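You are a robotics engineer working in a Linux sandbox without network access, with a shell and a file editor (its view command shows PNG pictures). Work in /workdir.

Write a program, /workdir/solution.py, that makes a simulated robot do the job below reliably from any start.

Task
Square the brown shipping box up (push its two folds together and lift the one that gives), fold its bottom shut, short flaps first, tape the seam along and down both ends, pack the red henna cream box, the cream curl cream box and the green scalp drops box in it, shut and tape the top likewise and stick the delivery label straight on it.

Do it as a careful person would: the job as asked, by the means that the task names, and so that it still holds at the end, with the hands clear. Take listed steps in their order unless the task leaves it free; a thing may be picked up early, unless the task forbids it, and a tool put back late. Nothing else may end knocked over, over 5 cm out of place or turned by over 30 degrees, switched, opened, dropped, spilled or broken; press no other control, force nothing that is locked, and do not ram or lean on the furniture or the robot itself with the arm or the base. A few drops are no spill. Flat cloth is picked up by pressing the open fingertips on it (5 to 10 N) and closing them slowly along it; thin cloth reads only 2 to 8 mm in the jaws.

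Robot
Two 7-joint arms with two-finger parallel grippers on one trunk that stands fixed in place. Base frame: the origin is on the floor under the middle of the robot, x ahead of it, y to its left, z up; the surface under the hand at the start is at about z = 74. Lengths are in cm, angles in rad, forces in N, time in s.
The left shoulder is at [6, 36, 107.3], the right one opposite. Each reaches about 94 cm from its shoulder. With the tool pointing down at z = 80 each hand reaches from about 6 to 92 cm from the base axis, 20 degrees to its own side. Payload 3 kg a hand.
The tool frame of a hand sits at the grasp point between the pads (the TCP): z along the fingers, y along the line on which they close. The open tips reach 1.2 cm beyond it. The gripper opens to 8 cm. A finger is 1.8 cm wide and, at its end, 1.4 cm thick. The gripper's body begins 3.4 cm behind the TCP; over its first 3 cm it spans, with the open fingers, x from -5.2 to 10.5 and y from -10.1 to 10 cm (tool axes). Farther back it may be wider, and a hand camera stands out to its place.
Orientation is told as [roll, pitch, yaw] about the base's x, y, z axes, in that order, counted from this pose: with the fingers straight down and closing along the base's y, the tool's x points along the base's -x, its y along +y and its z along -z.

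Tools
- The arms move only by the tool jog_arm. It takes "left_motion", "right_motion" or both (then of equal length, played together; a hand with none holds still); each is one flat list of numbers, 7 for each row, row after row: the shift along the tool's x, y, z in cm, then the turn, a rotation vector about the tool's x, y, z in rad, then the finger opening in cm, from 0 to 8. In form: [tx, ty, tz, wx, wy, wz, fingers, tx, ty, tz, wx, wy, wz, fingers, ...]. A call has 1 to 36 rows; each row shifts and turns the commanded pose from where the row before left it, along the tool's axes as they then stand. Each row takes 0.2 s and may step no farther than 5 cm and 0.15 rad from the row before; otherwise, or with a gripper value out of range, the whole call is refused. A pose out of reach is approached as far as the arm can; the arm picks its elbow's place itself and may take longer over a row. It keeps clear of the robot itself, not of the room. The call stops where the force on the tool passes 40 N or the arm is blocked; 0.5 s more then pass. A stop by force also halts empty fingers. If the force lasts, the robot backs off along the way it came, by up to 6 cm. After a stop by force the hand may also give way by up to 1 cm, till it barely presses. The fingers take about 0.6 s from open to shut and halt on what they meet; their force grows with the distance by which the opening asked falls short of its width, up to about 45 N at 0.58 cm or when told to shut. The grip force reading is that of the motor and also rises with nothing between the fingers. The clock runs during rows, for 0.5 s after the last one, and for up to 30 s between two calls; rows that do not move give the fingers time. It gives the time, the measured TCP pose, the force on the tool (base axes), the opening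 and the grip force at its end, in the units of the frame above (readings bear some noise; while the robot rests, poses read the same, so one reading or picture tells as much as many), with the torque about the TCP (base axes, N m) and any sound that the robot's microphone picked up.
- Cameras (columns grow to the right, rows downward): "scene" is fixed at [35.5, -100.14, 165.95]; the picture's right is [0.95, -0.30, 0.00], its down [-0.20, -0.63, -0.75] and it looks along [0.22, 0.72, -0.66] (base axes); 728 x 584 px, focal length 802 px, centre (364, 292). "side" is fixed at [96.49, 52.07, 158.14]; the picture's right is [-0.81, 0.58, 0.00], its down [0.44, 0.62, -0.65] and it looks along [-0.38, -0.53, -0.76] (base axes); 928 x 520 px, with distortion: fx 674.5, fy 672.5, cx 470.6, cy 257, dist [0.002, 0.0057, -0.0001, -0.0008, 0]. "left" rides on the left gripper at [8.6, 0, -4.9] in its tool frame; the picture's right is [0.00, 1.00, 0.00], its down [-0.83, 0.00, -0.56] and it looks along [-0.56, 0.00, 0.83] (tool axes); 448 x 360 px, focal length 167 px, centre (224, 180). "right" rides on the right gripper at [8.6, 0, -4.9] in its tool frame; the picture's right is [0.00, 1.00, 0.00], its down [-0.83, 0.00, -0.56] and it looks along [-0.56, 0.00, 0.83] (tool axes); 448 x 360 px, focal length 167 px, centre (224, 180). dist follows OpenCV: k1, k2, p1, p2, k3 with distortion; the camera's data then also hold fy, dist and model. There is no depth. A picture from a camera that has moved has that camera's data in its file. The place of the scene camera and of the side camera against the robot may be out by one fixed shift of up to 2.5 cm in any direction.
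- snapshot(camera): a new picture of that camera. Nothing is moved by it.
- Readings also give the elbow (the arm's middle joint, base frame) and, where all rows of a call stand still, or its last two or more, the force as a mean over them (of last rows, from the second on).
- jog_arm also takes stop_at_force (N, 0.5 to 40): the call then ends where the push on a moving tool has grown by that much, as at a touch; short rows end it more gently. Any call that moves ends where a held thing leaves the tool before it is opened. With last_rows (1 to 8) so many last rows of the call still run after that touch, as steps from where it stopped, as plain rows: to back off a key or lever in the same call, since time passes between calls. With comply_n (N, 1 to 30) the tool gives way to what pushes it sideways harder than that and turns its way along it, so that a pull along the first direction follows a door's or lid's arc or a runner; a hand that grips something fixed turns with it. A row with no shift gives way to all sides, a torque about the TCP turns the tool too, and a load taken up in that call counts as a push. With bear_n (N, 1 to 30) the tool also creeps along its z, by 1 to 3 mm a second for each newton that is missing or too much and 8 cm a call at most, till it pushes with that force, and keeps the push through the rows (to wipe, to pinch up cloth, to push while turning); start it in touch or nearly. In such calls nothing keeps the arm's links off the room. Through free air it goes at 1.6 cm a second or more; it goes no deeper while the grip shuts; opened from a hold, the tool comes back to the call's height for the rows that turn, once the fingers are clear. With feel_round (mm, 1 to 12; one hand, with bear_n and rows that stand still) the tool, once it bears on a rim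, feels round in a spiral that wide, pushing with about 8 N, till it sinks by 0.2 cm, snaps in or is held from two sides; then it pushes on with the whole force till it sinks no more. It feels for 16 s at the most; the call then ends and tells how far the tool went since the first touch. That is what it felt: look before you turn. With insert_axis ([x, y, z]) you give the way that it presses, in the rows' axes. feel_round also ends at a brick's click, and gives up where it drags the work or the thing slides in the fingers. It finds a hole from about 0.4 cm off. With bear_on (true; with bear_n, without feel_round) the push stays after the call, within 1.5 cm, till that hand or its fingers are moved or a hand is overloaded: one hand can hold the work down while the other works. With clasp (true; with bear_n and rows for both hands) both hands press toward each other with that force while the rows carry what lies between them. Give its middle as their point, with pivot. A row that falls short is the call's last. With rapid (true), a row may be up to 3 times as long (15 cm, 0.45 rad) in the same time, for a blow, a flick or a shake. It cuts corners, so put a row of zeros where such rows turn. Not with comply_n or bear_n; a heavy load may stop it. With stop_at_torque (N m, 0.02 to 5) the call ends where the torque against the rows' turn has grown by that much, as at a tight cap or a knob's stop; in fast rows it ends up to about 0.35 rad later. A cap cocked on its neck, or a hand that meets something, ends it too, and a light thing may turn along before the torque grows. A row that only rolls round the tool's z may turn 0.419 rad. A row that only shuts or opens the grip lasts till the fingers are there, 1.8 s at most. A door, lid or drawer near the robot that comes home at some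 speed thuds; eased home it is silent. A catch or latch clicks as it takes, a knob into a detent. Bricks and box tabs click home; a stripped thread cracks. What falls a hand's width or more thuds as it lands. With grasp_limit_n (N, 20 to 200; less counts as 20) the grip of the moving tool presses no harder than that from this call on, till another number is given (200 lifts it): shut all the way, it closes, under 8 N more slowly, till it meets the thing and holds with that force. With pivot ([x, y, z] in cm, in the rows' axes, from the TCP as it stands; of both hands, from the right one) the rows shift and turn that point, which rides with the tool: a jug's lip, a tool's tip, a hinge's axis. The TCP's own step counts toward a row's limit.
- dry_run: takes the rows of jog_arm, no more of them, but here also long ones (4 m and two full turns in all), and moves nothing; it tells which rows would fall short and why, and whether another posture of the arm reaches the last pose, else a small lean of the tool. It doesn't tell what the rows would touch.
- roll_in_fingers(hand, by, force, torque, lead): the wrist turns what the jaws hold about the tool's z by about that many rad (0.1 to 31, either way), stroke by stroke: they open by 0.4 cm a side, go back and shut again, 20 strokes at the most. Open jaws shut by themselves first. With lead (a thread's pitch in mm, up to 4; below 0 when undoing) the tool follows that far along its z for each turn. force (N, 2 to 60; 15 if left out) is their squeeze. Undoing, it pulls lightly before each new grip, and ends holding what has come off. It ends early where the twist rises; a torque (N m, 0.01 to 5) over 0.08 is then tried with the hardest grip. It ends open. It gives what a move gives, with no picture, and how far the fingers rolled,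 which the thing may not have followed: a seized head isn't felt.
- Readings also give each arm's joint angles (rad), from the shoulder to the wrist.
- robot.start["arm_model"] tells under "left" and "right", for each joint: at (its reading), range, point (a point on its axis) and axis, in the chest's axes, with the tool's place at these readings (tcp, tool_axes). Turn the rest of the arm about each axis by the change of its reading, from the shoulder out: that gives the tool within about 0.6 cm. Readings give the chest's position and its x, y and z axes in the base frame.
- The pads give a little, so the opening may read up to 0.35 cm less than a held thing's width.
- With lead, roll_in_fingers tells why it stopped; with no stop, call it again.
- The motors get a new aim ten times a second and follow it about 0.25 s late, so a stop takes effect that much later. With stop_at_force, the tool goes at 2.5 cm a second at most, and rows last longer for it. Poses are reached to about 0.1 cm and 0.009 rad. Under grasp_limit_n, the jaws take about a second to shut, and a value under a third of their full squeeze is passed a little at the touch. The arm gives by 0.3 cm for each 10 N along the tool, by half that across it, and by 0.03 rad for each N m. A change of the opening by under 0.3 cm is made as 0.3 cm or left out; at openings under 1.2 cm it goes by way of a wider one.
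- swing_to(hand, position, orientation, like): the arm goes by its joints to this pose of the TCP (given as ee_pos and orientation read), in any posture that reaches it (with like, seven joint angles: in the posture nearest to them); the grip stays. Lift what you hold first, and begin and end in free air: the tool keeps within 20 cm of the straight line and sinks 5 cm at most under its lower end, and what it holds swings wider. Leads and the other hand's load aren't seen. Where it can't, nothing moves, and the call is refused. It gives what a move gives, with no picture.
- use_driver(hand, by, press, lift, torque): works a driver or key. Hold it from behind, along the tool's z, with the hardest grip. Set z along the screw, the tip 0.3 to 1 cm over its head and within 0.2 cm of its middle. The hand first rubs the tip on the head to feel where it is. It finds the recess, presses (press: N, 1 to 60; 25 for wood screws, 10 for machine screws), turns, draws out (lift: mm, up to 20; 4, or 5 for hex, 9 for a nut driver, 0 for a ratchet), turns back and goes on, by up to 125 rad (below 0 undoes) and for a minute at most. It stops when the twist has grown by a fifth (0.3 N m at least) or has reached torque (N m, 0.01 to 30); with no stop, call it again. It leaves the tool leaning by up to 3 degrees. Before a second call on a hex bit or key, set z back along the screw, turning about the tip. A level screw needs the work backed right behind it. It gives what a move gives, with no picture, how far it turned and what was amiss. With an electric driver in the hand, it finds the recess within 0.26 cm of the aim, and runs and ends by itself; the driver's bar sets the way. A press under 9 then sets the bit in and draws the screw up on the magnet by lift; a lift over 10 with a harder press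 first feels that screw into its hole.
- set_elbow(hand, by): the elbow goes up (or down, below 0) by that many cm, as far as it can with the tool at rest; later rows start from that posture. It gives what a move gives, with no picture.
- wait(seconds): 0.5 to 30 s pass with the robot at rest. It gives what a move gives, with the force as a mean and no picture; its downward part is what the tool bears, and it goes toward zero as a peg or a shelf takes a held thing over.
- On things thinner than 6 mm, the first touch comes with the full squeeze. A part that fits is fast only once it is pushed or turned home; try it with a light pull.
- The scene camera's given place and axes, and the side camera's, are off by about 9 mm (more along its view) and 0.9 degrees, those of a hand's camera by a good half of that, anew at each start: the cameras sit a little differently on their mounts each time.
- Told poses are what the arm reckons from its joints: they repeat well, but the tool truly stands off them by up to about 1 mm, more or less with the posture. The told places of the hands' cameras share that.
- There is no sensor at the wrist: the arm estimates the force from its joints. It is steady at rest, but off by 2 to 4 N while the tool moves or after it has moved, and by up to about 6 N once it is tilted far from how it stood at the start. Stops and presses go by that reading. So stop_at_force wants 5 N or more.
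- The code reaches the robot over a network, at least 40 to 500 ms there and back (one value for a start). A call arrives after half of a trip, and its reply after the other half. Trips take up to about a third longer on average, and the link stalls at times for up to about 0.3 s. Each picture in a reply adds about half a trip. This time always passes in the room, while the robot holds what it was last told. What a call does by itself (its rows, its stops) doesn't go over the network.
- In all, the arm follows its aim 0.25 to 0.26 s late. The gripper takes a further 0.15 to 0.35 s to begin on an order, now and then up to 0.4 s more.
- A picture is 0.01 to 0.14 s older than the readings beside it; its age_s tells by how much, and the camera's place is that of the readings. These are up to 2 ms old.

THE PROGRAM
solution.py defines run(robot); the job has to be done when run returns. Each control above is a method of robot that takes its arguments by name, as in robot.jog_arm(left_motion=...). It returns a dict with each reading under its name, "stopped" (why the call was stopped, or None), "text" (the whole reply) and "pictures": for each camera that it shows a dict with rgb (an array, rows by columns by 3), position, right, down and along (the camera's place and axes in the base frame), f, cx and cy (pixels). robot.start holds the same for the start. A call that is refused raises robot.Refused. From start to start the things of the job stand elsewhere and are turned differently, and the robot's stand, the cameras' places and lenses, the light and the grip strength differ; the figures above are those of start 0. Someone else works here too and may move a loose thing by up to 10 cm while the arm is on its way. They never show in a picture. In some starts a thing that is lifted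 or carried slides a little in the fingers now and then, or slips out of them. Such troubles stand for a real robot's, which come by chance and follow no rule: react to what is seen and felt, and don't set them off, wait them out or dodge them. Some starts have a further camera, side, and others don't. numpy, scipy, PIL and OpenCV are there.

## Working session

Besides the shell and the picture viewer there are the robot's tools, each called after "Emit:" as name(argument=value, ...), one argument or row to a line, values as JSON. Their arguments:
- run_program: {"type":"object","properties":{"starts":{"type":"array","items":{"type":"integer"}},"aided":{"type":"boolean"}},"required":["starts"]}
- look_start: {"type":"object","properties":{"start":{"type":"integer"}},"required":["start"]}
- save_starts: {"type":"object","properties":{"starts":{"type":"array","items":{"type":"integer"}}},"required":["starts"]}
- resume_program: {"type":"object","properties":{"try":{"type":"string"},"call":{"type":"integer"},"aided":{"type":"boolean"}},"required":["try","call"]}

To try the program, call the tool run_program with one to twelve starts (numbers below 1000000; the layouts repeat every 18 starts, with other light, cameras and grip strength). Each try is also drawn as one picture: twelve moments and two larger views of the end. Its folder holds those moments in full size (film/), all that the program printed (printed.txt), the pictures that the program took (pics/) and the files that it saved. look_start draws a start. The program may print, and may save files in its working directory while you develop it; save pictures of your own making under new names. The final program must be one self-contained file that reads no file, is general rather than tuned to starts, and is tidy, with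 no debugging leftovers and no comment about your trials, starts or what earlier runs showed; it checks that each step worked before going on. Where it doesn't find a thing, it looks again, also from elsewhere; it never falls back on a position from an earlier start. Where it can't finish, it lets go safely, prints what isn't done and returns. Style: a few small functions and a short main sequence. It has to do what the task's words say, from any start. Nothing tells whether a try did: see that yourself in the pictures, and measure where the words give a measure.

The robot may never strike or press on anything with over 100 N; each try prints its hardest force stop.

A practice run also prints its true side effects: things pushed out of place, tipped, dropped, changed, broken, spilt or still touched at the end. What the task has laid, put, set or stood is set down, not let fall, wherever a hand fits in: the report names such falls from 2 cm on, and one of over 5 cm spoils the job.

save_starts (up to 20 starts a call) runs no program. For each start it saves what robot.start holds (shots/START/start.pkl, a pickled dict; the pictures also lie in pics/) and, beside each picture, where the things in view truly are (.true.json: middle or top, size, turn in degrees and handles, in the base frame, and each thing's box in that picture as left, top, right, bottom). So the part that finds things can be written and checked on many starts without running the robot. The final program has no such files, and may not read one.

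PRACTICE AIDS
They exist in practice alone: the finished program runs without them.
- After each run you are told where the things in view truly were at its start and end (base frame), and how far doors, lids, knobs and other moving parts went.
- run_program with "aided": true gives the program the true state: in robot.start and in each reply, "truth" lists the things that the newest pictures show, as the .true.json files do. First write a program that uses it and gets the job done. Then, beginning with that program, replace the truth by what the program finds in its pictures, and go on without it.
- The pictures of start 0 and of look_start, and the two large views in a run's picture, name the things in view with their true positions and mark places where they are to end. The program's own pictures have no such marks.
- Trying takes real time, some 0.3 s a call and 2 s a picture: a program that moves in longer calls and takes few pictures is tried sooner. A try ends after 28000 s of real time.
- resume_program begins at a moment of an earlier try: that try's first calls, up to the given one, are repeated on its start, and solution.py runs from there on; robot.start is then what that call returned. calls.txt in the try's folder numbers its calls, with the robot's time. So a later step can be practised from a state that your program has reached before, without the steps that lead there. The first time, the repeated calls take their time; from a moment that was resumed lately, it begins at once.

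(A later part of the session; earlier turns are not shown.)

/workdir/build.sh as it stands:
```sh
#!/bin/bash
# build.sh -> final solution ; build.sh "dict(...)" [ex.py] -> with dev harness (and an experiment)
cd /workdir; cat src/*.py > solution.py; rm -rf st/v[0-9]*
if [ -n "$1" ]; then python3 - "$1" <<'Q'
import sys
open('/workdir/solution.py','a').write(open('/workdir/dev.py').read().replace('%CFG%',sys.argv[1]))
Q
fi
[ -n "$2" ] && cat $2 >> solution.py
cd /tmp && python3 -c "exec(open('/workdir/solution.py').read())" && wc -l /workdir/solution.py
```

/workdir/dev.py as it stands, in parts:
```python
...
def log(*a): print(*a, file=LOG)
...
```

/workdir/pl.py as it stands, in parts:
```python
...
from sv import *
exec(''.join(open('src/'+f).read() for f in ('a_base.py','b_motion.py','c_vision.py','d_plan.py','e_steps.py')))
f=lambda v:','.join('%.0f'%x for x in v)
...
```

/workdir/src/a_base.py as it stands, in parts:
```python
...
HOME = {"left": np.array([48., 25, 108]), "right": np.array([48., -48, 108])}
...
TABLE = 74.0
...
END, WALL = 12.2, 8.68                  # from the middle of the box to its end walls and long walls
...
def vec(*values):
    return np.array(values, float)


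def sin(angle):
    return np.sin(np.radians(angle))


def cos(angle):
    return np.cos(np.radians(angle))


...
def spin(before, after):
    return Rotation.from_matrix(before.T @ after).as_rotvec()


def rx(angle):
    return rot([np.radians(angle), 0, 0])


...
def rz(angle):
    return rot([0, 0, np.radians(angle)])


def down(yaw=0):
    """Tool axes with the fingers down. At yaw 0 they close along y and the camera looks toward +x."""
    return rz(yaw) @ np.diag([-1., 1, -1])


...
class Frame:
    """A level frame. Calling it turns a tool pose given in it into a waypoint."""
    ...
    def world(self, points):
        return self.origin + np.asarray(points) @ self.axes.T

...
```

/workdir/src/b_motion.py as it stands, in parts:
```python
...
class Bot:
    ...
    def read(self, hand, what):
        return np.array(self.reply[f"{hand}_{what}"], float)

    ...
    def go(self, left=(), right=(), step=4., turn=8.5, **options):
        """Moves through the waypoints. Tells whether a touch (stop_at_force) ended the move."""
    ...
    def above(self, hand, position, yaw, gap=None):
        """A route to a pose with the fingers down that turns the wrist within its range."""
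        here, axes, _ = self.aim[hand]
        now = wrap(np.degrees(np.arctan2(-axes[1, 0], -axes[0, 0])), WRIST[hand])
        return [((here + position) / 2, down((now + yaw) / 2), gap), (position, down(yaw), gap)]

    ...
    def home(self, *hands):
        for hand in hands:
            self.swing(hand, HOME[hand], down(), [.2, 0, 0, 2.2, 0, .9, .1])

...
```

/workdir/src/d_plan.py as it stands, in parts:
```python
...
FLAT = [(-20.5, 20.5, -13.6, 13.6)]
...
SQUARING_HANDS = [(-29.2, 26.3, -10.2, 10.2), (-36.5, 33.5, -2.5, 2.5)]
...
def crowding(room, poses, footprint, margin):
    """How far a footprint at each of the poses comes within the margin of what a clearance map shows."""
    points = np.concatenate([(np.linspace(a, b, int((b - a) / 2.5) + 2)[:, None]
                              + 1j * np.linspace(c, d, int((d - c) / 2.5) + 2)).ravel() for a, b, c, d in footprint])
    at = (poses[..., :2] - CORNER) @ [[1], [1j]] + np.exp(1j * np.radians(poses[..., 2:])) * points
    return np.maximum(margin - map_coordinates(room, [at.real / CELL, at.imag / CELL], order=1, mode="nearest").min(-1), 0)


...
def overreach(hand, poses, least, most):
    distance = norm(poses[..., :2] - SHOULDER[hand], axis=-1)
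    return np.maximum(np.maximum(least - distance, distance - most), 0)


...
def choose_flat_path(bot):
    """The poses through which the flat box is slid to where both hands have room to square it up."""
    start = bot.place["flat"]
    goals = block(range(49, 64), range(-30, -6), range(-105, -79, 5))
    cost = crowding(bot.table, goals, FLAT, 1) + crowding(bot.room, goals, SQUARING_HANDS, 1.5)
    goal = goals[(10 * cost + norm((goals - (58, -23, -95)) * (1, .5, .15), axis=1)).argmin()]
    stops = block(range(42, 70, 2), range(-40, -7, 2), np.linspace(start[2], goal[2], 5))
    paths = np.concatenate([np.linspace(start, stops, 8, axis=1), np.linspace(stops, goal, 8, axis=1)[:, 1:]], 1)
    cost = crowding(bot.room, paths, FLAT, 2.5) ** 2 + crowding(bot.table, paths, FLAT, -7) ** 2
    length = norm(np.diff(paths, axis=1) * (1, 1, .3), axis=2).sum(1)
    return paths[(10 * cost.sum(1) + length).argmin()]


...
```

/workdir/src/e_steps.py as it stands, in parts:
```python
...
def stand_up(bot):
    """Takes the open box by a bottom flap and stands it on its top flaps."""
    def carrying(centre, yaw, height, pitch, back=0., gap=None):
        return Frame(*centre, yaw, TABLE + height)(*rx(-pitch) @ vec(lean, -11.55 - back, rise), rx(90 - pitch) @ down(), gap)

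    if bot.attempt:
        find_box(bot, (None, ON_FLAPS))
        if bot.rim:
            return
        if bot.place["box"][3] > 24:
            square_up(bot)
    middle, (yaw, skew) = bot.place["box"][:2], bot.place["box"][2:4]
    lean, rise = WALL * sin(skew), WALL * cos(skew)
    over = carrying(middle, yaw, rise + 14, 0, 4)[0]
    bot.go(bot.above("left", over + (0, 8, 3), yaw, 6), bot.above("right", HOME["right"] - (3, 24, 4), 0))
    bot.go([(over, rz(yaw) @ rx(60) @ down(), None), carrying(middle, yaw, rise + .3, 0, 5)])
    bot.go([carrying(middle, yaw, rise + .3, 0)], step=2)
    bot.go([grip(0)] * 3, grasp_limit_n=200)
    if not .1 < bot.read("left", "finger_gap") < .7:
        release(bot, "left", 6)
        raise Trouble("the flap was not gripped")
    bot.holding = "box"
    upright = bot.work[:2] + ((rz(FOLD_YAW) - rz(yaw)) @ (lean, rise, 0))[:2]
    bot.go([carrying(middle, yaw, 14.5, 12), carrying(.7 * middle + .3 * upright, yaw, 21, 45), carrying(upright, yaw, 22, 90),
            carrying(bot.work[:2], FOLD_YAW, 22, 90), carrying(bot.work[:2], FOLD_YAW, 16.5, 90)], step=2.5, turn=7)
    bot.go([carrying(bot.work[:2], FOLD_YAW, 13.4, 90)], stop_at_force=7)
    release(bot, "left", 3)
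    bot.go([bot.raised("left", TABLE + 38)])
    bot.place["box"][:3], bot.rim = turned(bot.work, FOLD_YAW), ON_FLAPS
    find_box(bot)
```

Emit:
resume_program(
  try="059_start13",
  call=88,
  aided=true,
)

```text
start 13: the program ran to its end; ended at 218 s after 40 calls; force stops 0; side effects: none; picture: runs/061_start13/film.png
truly, at the start (base frame, cm): brown shipping box middle [59.2, -21.8, 74.2], turned -1.0 degrees; red henna cream box middle [48.0, 1.5, 75.8], turned 91.0 degrees; brown shipping box inside top [59.1, -26.3, 82.8], turned -1.0 degrees; cream curl cream box middle [72.3, 10.1, 75.9], turned -93.0 degrees; green scalp drops box middle [49.9, 19.4, 75.8], turned -23.0 degrees; delivery label middle [68.7, -0.5, 81.5], turned -88.0 degrees; brown shipping box left wall middle [55.7, -21.8, 74.9], turned to 2.0 degrees (shut 90.0, open 0.0); brown shipping box left bottom flap middle [55.6, -30.8, 74.9], turned to 0.0 degrees (shut 90.0, open 0.0); brown shipping box front bottom flap middle [59.1, -31.2, 74.2], turned to 0.0 degrees (shut 90.0, open 0.0); brown shipping box left top flap middle [55.8, -12.8, 74.9], turned to 0.0 degrees (shut 90.0, open 0.0); brown shipping box front top flap middle [59.3, -12.5, 74.2], turned to 0.0 degrees (shut 90.0, open 0.0); brown shipping box back wall middle [76.2, -22.0, 75.2], turned to 178.0 degrees (shut 90.0, open 0.0); brown shipping box back bottom flap middle [76.1, -31.4, 75.2], turned to 0.0 degrees (shut 90.0, open 0.0); brown shipping box back top flap middle [76.3, -12.7, 75.2], turned to 0.0 degrees (shut 90.0, open 0.0); label feeder middle [71.3, -0.4, 77.7], turned -88.0 degrees; brown shipping box right bottom flap middle [79.6, -31.1, 74.5], turned to -0.0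 degrees (shut 90.0, open 0.0)
truly, at the end (base frame, cm): brown shipping box middle [51.5, -16.5, 74.4], turned -80.0 degrees; red henna cream box middle [57.9, 13.5, 75.8], turned -29.0 degrees; cream curl cream box middle [72.3, 10.1, 75.9], turned -93.0 degrees; green scalp drops box middle [49.9, 19.4, 75.8], turned -23.0 degrees; delivery label middle [68.7, -0.5, 81.5], turned -88.0 degrees; brown shipping box right bottom flap middle [45.4, -31.9, 83.0], turned to 0.3 degrees (shut 90.0, open 0.0); brown shipping box back bottom flap middle [43.3, -21.8, 91.6], turned to -0.9 degrees (shut 90.0, open 0.0); brown shipping box right wall middle [54.2, -30.3, 82.8], turned to 77.3 degrees (shut 90.0, open 0.0); brown shipping box back wall middle [52.5, -20.1, 91.3], turned to 102.7 degrees (shut 90.0, open 0.0); brown shipping box right top flap middle [63.0, -28.7, 82.6], turned to -0.0 degrees (shut 90.0, open 0.0); brown shipping box back top flap middle [61.7, -18.4, 91.1], turned to 0.0 degrees (shut 90.0, open 0.0); brown shipping box left wall middle [49.8, -6.3, 82.9], turned to 77.3 degrees (shut 90.0, open 0.0); brown shipping box left top flap middle [58.7, -4.7, 82.7], turned to -0.0 degrees (shut 90.0, open 0.0); red tape gun middle [71.7, -62.1, 76.9], turned 3.0 degrees; brown shipping box left bottom flap middle [41.6, -9.5, 82.7], turned to 23.4 degrees (shut 90.0, open 0.0)
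truly, parts that move: brown shipping box left wall turns from 90 (shut) to 0 (open) degrees: 2 at the start, 2 to 77.3 on the way, 77.3 at the end; brown shipping box left bottom flap turns from 90 (shut) to 0 (open) degrees: 0 at the start, 0 to 23.4 on the way, 23.4 at the end; brown shipping box front bottom flap turns from 90 (shut) to 0 (open) degrees: 0 at the start, -3.2 to 0 on the way, -3.2 at the end; brown shipping box left top flap turns from 90 (shut) to 0 (open) degrees: 0 at the start, 0 to 0 on the way, -0 at the end; brown shipping box front top flap turns from 90 (shut) to 0 (open) degrees: 0 at the start, 0 to 0.5 on the way, 0.5 at the end; brown shipping box back wall turns from 90 (shut) to 0 (open) degrees: 178 at the start, 102.7 to 178 on the way, 102.7 at the end; brown shipping box back bottom flap turns from 90 (shut) to 0 (open) degrees: 0 at the start, -0.9 to 0 on the way, -0.9 at the end; brown shipping box back top flap turns from 90 (shut) to 0 (open) degrees: 0 at the start, 0 to 0 on the way, 0 at the end
step 3 call 90 trouble: a pose is out of reach
step 3 call 101 trouble: a pose is out of reach
step 3 call 112 trouble: a pose is out of reach
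step 3 call 123 trouble: a pose is out of reach
FAILED 3 standing the box call 128
```

```bash
cd /workdir; grep -E "^#(89|90) " runs/061_start13/log.txt | cut -c1-520; sed -n 1,14p kin.py; head -40 dry.py | cut -c1-200
```

```text
#89 stand_up:837 jog_  |l 37.0,-14.8,108.0 e -0.1,0.1,0 F 1,0,1 g6.0 |r 45.0,-72.0,104.0 e 0,0,0 F 0,2,1 g8.0 || W=77 fb=-3 lb=23 B 51.5,-16.5,74.4 y-80 t1
#90 stand_up:838 jog_  |l 37.0,-22.7,104.7 e 0.9,0.3,13.5 F -1,-3,2 g6.0 q1.0,0.4,0.3,1.8,-1.3,1.3,0.5 !! left hand out of reach, approached as far as the arm can: row 9 (row 9: the arm would meet the other arm; short by 3.1 cm and 0.122 rad)
from xlib import *
from util import load
M=load(0)['arm_model']
class Arm:
    def __init__(s,h):
        m=M[h]; s.h=h; s.q0=np.array(m['at']); s.rng=np.array(m['range']); s.P=np.array(m['point'])+A(0,0,107.3); s.W=np.array(m['axis']); s.W/=np.linalg.norm(s.W,axis=1)[:,None]
        s.p0=np.array(m['tcp'])+A(0,0,107.3); s.R0=Rot.from_matrix(np.array(m['tool_axes']).T).as_matrix()
    def fk(s,q):
        R=np.eye(3); t=np.zeros(3); P=[];W=[]
        for i in range(7):
            P.append(R@s.P[i]+t); W.append(R@s.W[i])
            w=W[-1]; a=q[i]-s.q0[i]; K=np.array([[0,-w[2],w[1]],[w[2],0,-w[0]],[-w[1],w[0],0]]); Q=np.eye(3)+np.sin(a)*K+(1-np.cos(a))*K@K
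            R=Q@R; t=Q@(t-P[-1])+P[-1]
        return R@s.p0+t,R@s.R0,np.array(P),np.array(W)
from boxlib import *
class Dry:
    """kinematic stand-in for Bot: tracks the waypoints with local IK and reports joint margins"""
    def __init__(s,ql=None,qr=None):
        s.q={'left':np.array(ql if ql is not None else ARM['left'].q0),'right':np.array(qr if qr is not None else ARM['right'].q0)}
        s.cmd={h:ARM[h].fk(s.q[h])[:2] for h in s.q}; s.mem={}; s.n=0; s.worst={}
    def go(s,left=None,right=None,**kw):
        s.n+=1
        for h,w in (('left',left),('right',right)):
            if w is None: continue
            for x in (w if isinstance(w,list) else [w]):
                p=s.cmd[h][0] if x[0] is None else np.array(x[0],float); R=s.cmd[h][1] if len(x)<2 or x[1] is None else x[1]
                ms,s.q[h]=track(h,s.q[h],[(p,R)],False); s.cmd[h]=(p,R)
                if ms[0]<s.worst.get(h,(9,))[0]: s.worst[h]=(round(float(ms[0]),2),s.n,fm(p,0),fm(s.q[h],1))
        pts={}
        for h in s.q:
            p,R,P,W=ARM[h].fk(s.q[h]); K=[P[1],P[3],P[5],p-R[:,2]*21,p-R[:,2]*12]
            pts[h]=np.vstack([np.linspace(K[i],K[i+1],8) for i in range(4)])
        d=np.linalg.norm(pts['left'][:,None]-pts['right'][None],axis=2).min()
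        if d<s.worst.get('d',(99,))[0]: s.worst['d']=(round(float(d),1),s.n)
    def rep(s,t): print(t,s.worst); s.worst={}
    def wait(s,*a): pass
    def snap(s,*a): pass
    def rel(s,h,*d): return (s.cmd[h][0]+np.array(d,float),)
```

```bash
cd /workdir; cat > ex.py <<'E'
def ex3(bot):
    bot.home("left", "right")
    bot.go(bot.above("left", vec(42, 0, 108), -90, 6), bot.above("right", HOME["right"], 0))
    def dry(route):
        rows = []; p0, A0, _ = bot.aim["left"]
        for p, A, _ in route:
            rows += map(float, (*(p - p0) @ A0, *spin(A0, A), 6)); p0, A0 = p, A
        t = bot.robot.r.dry_run(left_motion=rows)["text"]
        return t
    first = True
    for name in ("old", "low", "side", "side2"):
      log("path", name)
      for yaw in (-80, -90, -100):
        out = []
        for x in (49, 52, 55, 58):
          for y in (-26, -20, -14):
            f = Frame(x, y, yaw, 91.3)
            W = lambda dx, back, dz, pitch: f(1.9 + dx, -11.55 - back, dz, rx(pitch) @ down())
            route = dict(old=[W(-8, 4, 17, 0), W(0, 4, 14, 60), W(0, 5, 0, 90), W(0, 0, 0, 90)],
                         low=[W(-8, 4, 17, 0), W(-10, 4, 10, 60), W(-4, 4.3, 0, 90), W(0, 4.3, 0, 90), W(0, 0, 0, 90)],
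                         side=[W(-15, 4, 17, 0), W(-16, 2, 12, 60), W(-16, 4.3, 0, 90), W(-3, 4.3, 0, 90), W(-3, 0, 0, 90)],
                         side2=[W(-15, 4, 17, 0), W(-19, -2, 12, 60), W(-19, 0, 0, 90), W(-10, 0, 0, 90), W(0, 0, 0, 90)])[name]
            t = dry(route)
            if first: log(t); first = False
            m = re.findall(r"row (\d+): (.*?);", t)
            out.append(f"{x},{y}:" + (''.join(a + ('o' if 'other' in b else 's' if 'itself' in b or 'own' in b or 'trunk' in b else '?') for a, b in m[:3]) or 'ok'))
            if '?' in out[-1] and not hasattr(bot, 'said'): log(t); bot.said = 1
        log(yaw, *out)
EX[3] = ex3
E
./build.sh "dict(last=3,once=1)" ex.py
```

```text
1356 /workdir/solution.py
```

Emit:
resume_program(
  try="059_start13",
  call=88,
  aided=false,
)

```text
start 13: the program ran to its end; ended at 166 s after 147 calls; force stops 0; side effects: none; picture: runs/062_start13/film.png
truly, at the start (base frame, cm): brown shipping box middle [59.2, -21.8, 74.2], turned -1.0 degrees; red henna cream box middle [48.0, 1.5, 75.8], turned 91.0 degrees; brown shipping box inside top [59.1, -26.3, 82.8], turned -1.0 degrees; cream curl cream box middle [72.3, 10.1, 75.9], turned -93.0 degrees; green scalp drops box middle [49.9, 19.4, 75.8], turned -23.0 degrees; delivery label middle [68.7, -0.5, 81.5], turned -88.0 degrees; brown shipping box left wall middle [55.7, -21.8, 74.9], turned to 2.0 degrees (shut 90.0, open 0.0); brown shipping box left bottom flap middle [55.6, -30.8, 74.9], turned to 0.0 degrees (shut 90.0, open 0.0); brown shipping box front bottom flap middle [59.1, -31.2, 74.2], turned to 0.0 degrees (shut 90.0, open 0.0); brown shipping box left top flap middle [55.8, -12.8, 74.9], turned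 to 0.0 degrees (shut 90.0, open 0.0); brown shipping box front top flap middle [59.3, -12.5, 74.2], turned to 0.0 degrees (shut 90.0, open 0.0); brown shipping box back wall middle [76.2, -22.0, 75.2], turned to 178.0 degrees (shut 90.0, open 0.0); brown shipping box back bottom flap middle [76.1, -31.4, 75.2], turned to 0.0 degrees (shut 90.0, open 0.0); brown shipping box back top flap middle [76.3, -12.7, 75.2], turned to 0.0 degrees (shut 90.0, open 0.0); label feeder middle [71.3, -0.4, 77.7], turned -88.0 degrees; brown shipping box right bottom flap middle [79.6, -31.1, 74.5], turned to -0.0 degrees (shut 90.0, open 0.0)
truly, at the end (base frame, cm): brown shipping box middle [51.5, -16.5, 74.4], turned -80.0 degrees; red henna cream box middle [57.9, 13.5, 75.8], turned -29.0 degrees; cream curl cream box middle [72.3, 10.1, 75.9], turned -93.0 degrees; green scalp drops box middle [49.9, 19.4, 75.8], turned -23.0 degrees; delivery label middle [68.7, -0.5, 81.5], turned -88.0 degrees; brown shipping box left bottom flap middle [41.6, -9.5, 82.7], turned to 23.4 degrees (shut 90.0, open 0.0); brown shipping box left wall middle [49.8, -6.3, 82.9], turned to 77.3 degrees (shut 90.0, open 0.0); brown shipping box back bottom flap middle [43.3, -21.8, 91.6], turned to -0.9 degrees (shut 90.0, open 0.0); brown shipping box back wall middle [52.5, -20.1, 91.3], turned to 102.7 degrees (shut 90.0, open 0.0); brown shipping box right bottom flap middle [45.4, -31.9, 83.0], turned to 0.3 degrees (shut 90.0, open 0.0); brown shipping box left top flap middle [58.7, -4.7, 82.7], turned to -0.0 degrees (shut 90.0, open 0.0); brown shipping box right wall middle [54.2, -30.3, 82.8], turned to 77.3 degrees (shut 90.0, open 0.0); brown shipping box back top flap middle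 [61.7, -18.4, 91.1], turned to 0.0 degrees (shut 90.0, open 0.0); brown shipping box right top flap middle [63.0, -28.7, 82.6], turned to -0.0 degrees (shut 90.0, open 0.0); brown shipping box front bottom flap middle [42.3, -18.2, 74.3], turned to -3.2 degrees (shut 90.0, open 0.0); brown shipping box front top flap middle [60.7, -14.8, 74.2], turned to 0.5 degrees (shut 90.0, open 0.0)
truly, parts that move: brown shipping box left wall turns from 90 (shut) to 0 (open) degrees: 2 at the start, 2 to 77.3 on the way, 77.3 at the end; brown shipping box left bottom flap turns from 90 (shut) to 0 (open) degrees: 0 at the start, 0 to 23.4 on the way, 23.4 at the end; brown shipping box front bottom flap turns from 90 (shut) to 0 (open) degrees: 0 at the start, -3.2 to 0 on the way, -3.2 at the end; brown shipping box left top flap turns from 90 (shut) to 0 (open) degrees: 0 at the start, 0 to 0 on the way, -0 at the end; brown shipping box front top flap turns from 90 (shut) to 0 (open) degrees: 0 at the start, 0 to 0.5 on the way, 0.5 at the end; brown shipping box back wall turns from 90 (shut) to 0 (open) degrees: 178 at the start, 102.7 to 178 on the way, 102.7 at the end; brown shipping box back bottom flap turns from 90 (shut) to 0 (open) degrees: 0 at the start, -0.9 to 0 on the way, -0.9 at the end; brown shipping box back top flap turns from 90 (shut) to 0 (open) degrees: 0 at the start, 0 to 0 on the way, 0 at the end
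done 91 156.0
```

```bash
cd /workdir; grep -v "^#" runs/062_start13/log.txt | cut -c1-400
```

```text
from /workdir/runs/061_start13/state3.pkl
== 3 standing the box call 88 t 147
path old
left hand would fall short: row 2, 3, 4 (row 2: the arm would meet the other arm; short by 1.9 cm and 0.244 rad; no clear posture reaches the last pose from here; it does with the tool turned by [-0.087, 0.524, 0.0] rad about the base axes)
-80 49,-26:2o 49,-20:2o 49,-14:3o 52,-26:2o 52,-20:3o 52,-14:3o 55,-26:3o 55,-20:3o 55,-14:ok 58,-26:ok 58,-20:ok 58,-14:ok
left hand would fall short: row 3 (row 3: the arm would meet the robot's body; short by 8.2 cm and 0.314 rad; another posture of the arm reaches the last pose)
-90 49,-26:2o 49,-20:3o 49,-14:ok 52,-26:3o 52,-20:3o 52,-14:ok 55,-26:3o 55,-20:3? 55,-14:ok 58,-26:ok 58,-20:ok 58,-14:ok
-100 49,-26:3o 49,-20:ok 49,-14:ok 52,-26:3o 52,-20:ok 52,-14:ok 55,-26:ok 55,-20:ok 55,-14:ok 58,-26:ok 58,-20:ok 58,-14:ok
path low
-80 49,-26:2o 49,-20:3o 49,-14:ok 52,-26:2o 52,-20:3o 52,-14:ok 55,-26:3o 55,-20:ok 55,-14:ok 58,-26:ok 58,-20:ok 58,-14:ok
-90 49,-26:3o 49,-20:ok 49,-14:ok 52,-26:3o 52,-20:ok 52,-14:ok 55,-26:ok 55,-20:ok 55,-14:ok 58,-26:ok 58,-20:ok 58,-14:ok
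-100 49,-26:ok 49,-20:ok 49,-14:ok 52,-26:ok 52,-20:ok 52,-14:ok 55,-26:ok 55,-20:ok 55,-14:ok 58,-26:ok 58,-20:ok 58,-14:ok
path side
-80 49,-26:3o 49,-20:4o 49,-14:ok 52,-26:4o 52,-20:ok 52,-14:ok 55,-26:4o 55,-20:ok 55,-14:ok 58,-26:ok 58,-20:ok 58,-14:ok
-90 49,-26:ok 49,-20:ok 49,-14:ok 52,-26:ok 52,-20:ok 52,-14:ok 55,-26:ok 55,-20:ok 55,-14:ok 58,-26:ok 58,-20:ok 58,-14:ok
-100 49,-26:ok 49,-20:ok 49,-14:ok 52,-26:ok 52,-20:ok 52,-14:ok 55,-26:ok 55,-20:ok 55,-14:ok 58,-26:ok 58,-20:ok 58,-14:ok
path side2
-80 49,-26:5o 49,-20:5o 49,-14:ok 52,-26:5o 52,-20:ok 52,-14:ok 55,-26:ok 55,-20:ok 55,-14:ok 58,-26:ok 58,-20:ok 58,-14:ok
-90 49,-26:5o 49,-20:ok 49,-14:ok 52,-26:ok 52,-20:ok 52,-14:ok 55,-26:ok 55,-20:ok 55,-14:ok 58,-26:ok 58,-20:ok 58,-14:ok
-100 49,-26:ok 49,-20:ok 49,-14:ok 52,-26:ok 52,-20:ok 52,-14:ok 55,-26:ok 55,-20:ok 55,-14:ok 58,-26:ok 58,-20:ok 58,-14:ok
```

```bash
cd /workdir; python3 - <<'E'
def sub(f,a,b,n=1):
    s=open('src/'+f).read(); assert s.count(a)>=1,(f,a); open('src/'+f,'w').write(s.replace(a,b) if n==0 else s.replace(a,b,n))
F='e_steps.py'
sub(F,'''    def carrying(centre, yaw, height, pitch, back=0., gap=None):
        return Frame(*centre, yaw, TABLE + height)(*rx(-pitch) @ vec(lean, -11.55 - back, rise), rx(90 - pitch) @ down(), gap)
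''','''    def carrying(centre, yaw, height, pitch):
        return Frame(*centre, yaw, TABLE + height)(*rx(-pitch) @ vec(0, -11.55, rise), rx(90 - pitch) @ down())
''')
sub(F,'''    middle, (yaw, skew) = bot.place["box"][:2], bot.place["box"][2:4]
    lean, rise = WALL * sin(skew), WALL * cos(skew)
    over = carrying(middle, yaw, rise + 14, 0, 4)[0]
    bot.go(bot.above("left", over + (0, 8, 3), yaw, 6), bot.above("right", HOME["right"] - (3, 24, 4), 0))
    bot.go([(over, rz(yaw) @ rx(60) @ down(), None), carrying(middle, yaw, rise + .3, 0, 5)])
    bot.go([carrying(middle, yaw, rise + .3, 0)], step=2)
''','''    middle, yaw, rise = bot.place["box"][:2], bot.place["box"][2], WALL * cos(bot.place["box"][3])
    top = Frame(*middle, yaw, TABLE + 2 * rise + .3)
    bot.go(bot.above("left", top.world((-13, -15.5, 17)), yaw, 6), bot.above("right", HOME["right"], 0))
    bot.go([top(-14, -13.5, 12, rx(60) @ down()), top(-14, -16, 0, rx(90) @ down()), top(0, -16, 0)])
    bot.go([top(0, -11.55, 0)], step=2)
''')
sub(F,'@ (lean, rise, 0))[:2]','@ (0, rise, 0))[:2]')
sub('d_plan.py','''    cost = crowding(bot.table, goals, FLAT, 1) + crowding(bot.room, goals, SQUARING_HANDS, 1.5)
''','''    wrists = goals[:, :2] + 37.6 * np.c_[cos(goals[:, 2] - 100), sin(goals[:, 2] - 100)]    # of the hand that stands it up
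    cost = crowding(bot.table, goals, FLAT, 1) + crowding(bot.room, goals, SQUARING_HANDS, 1.5) + overreach("right", wrists, 15.5, 99)
''')
E
./build.sh "dict()"
```

```text
1327 /workdir/solution.py
```

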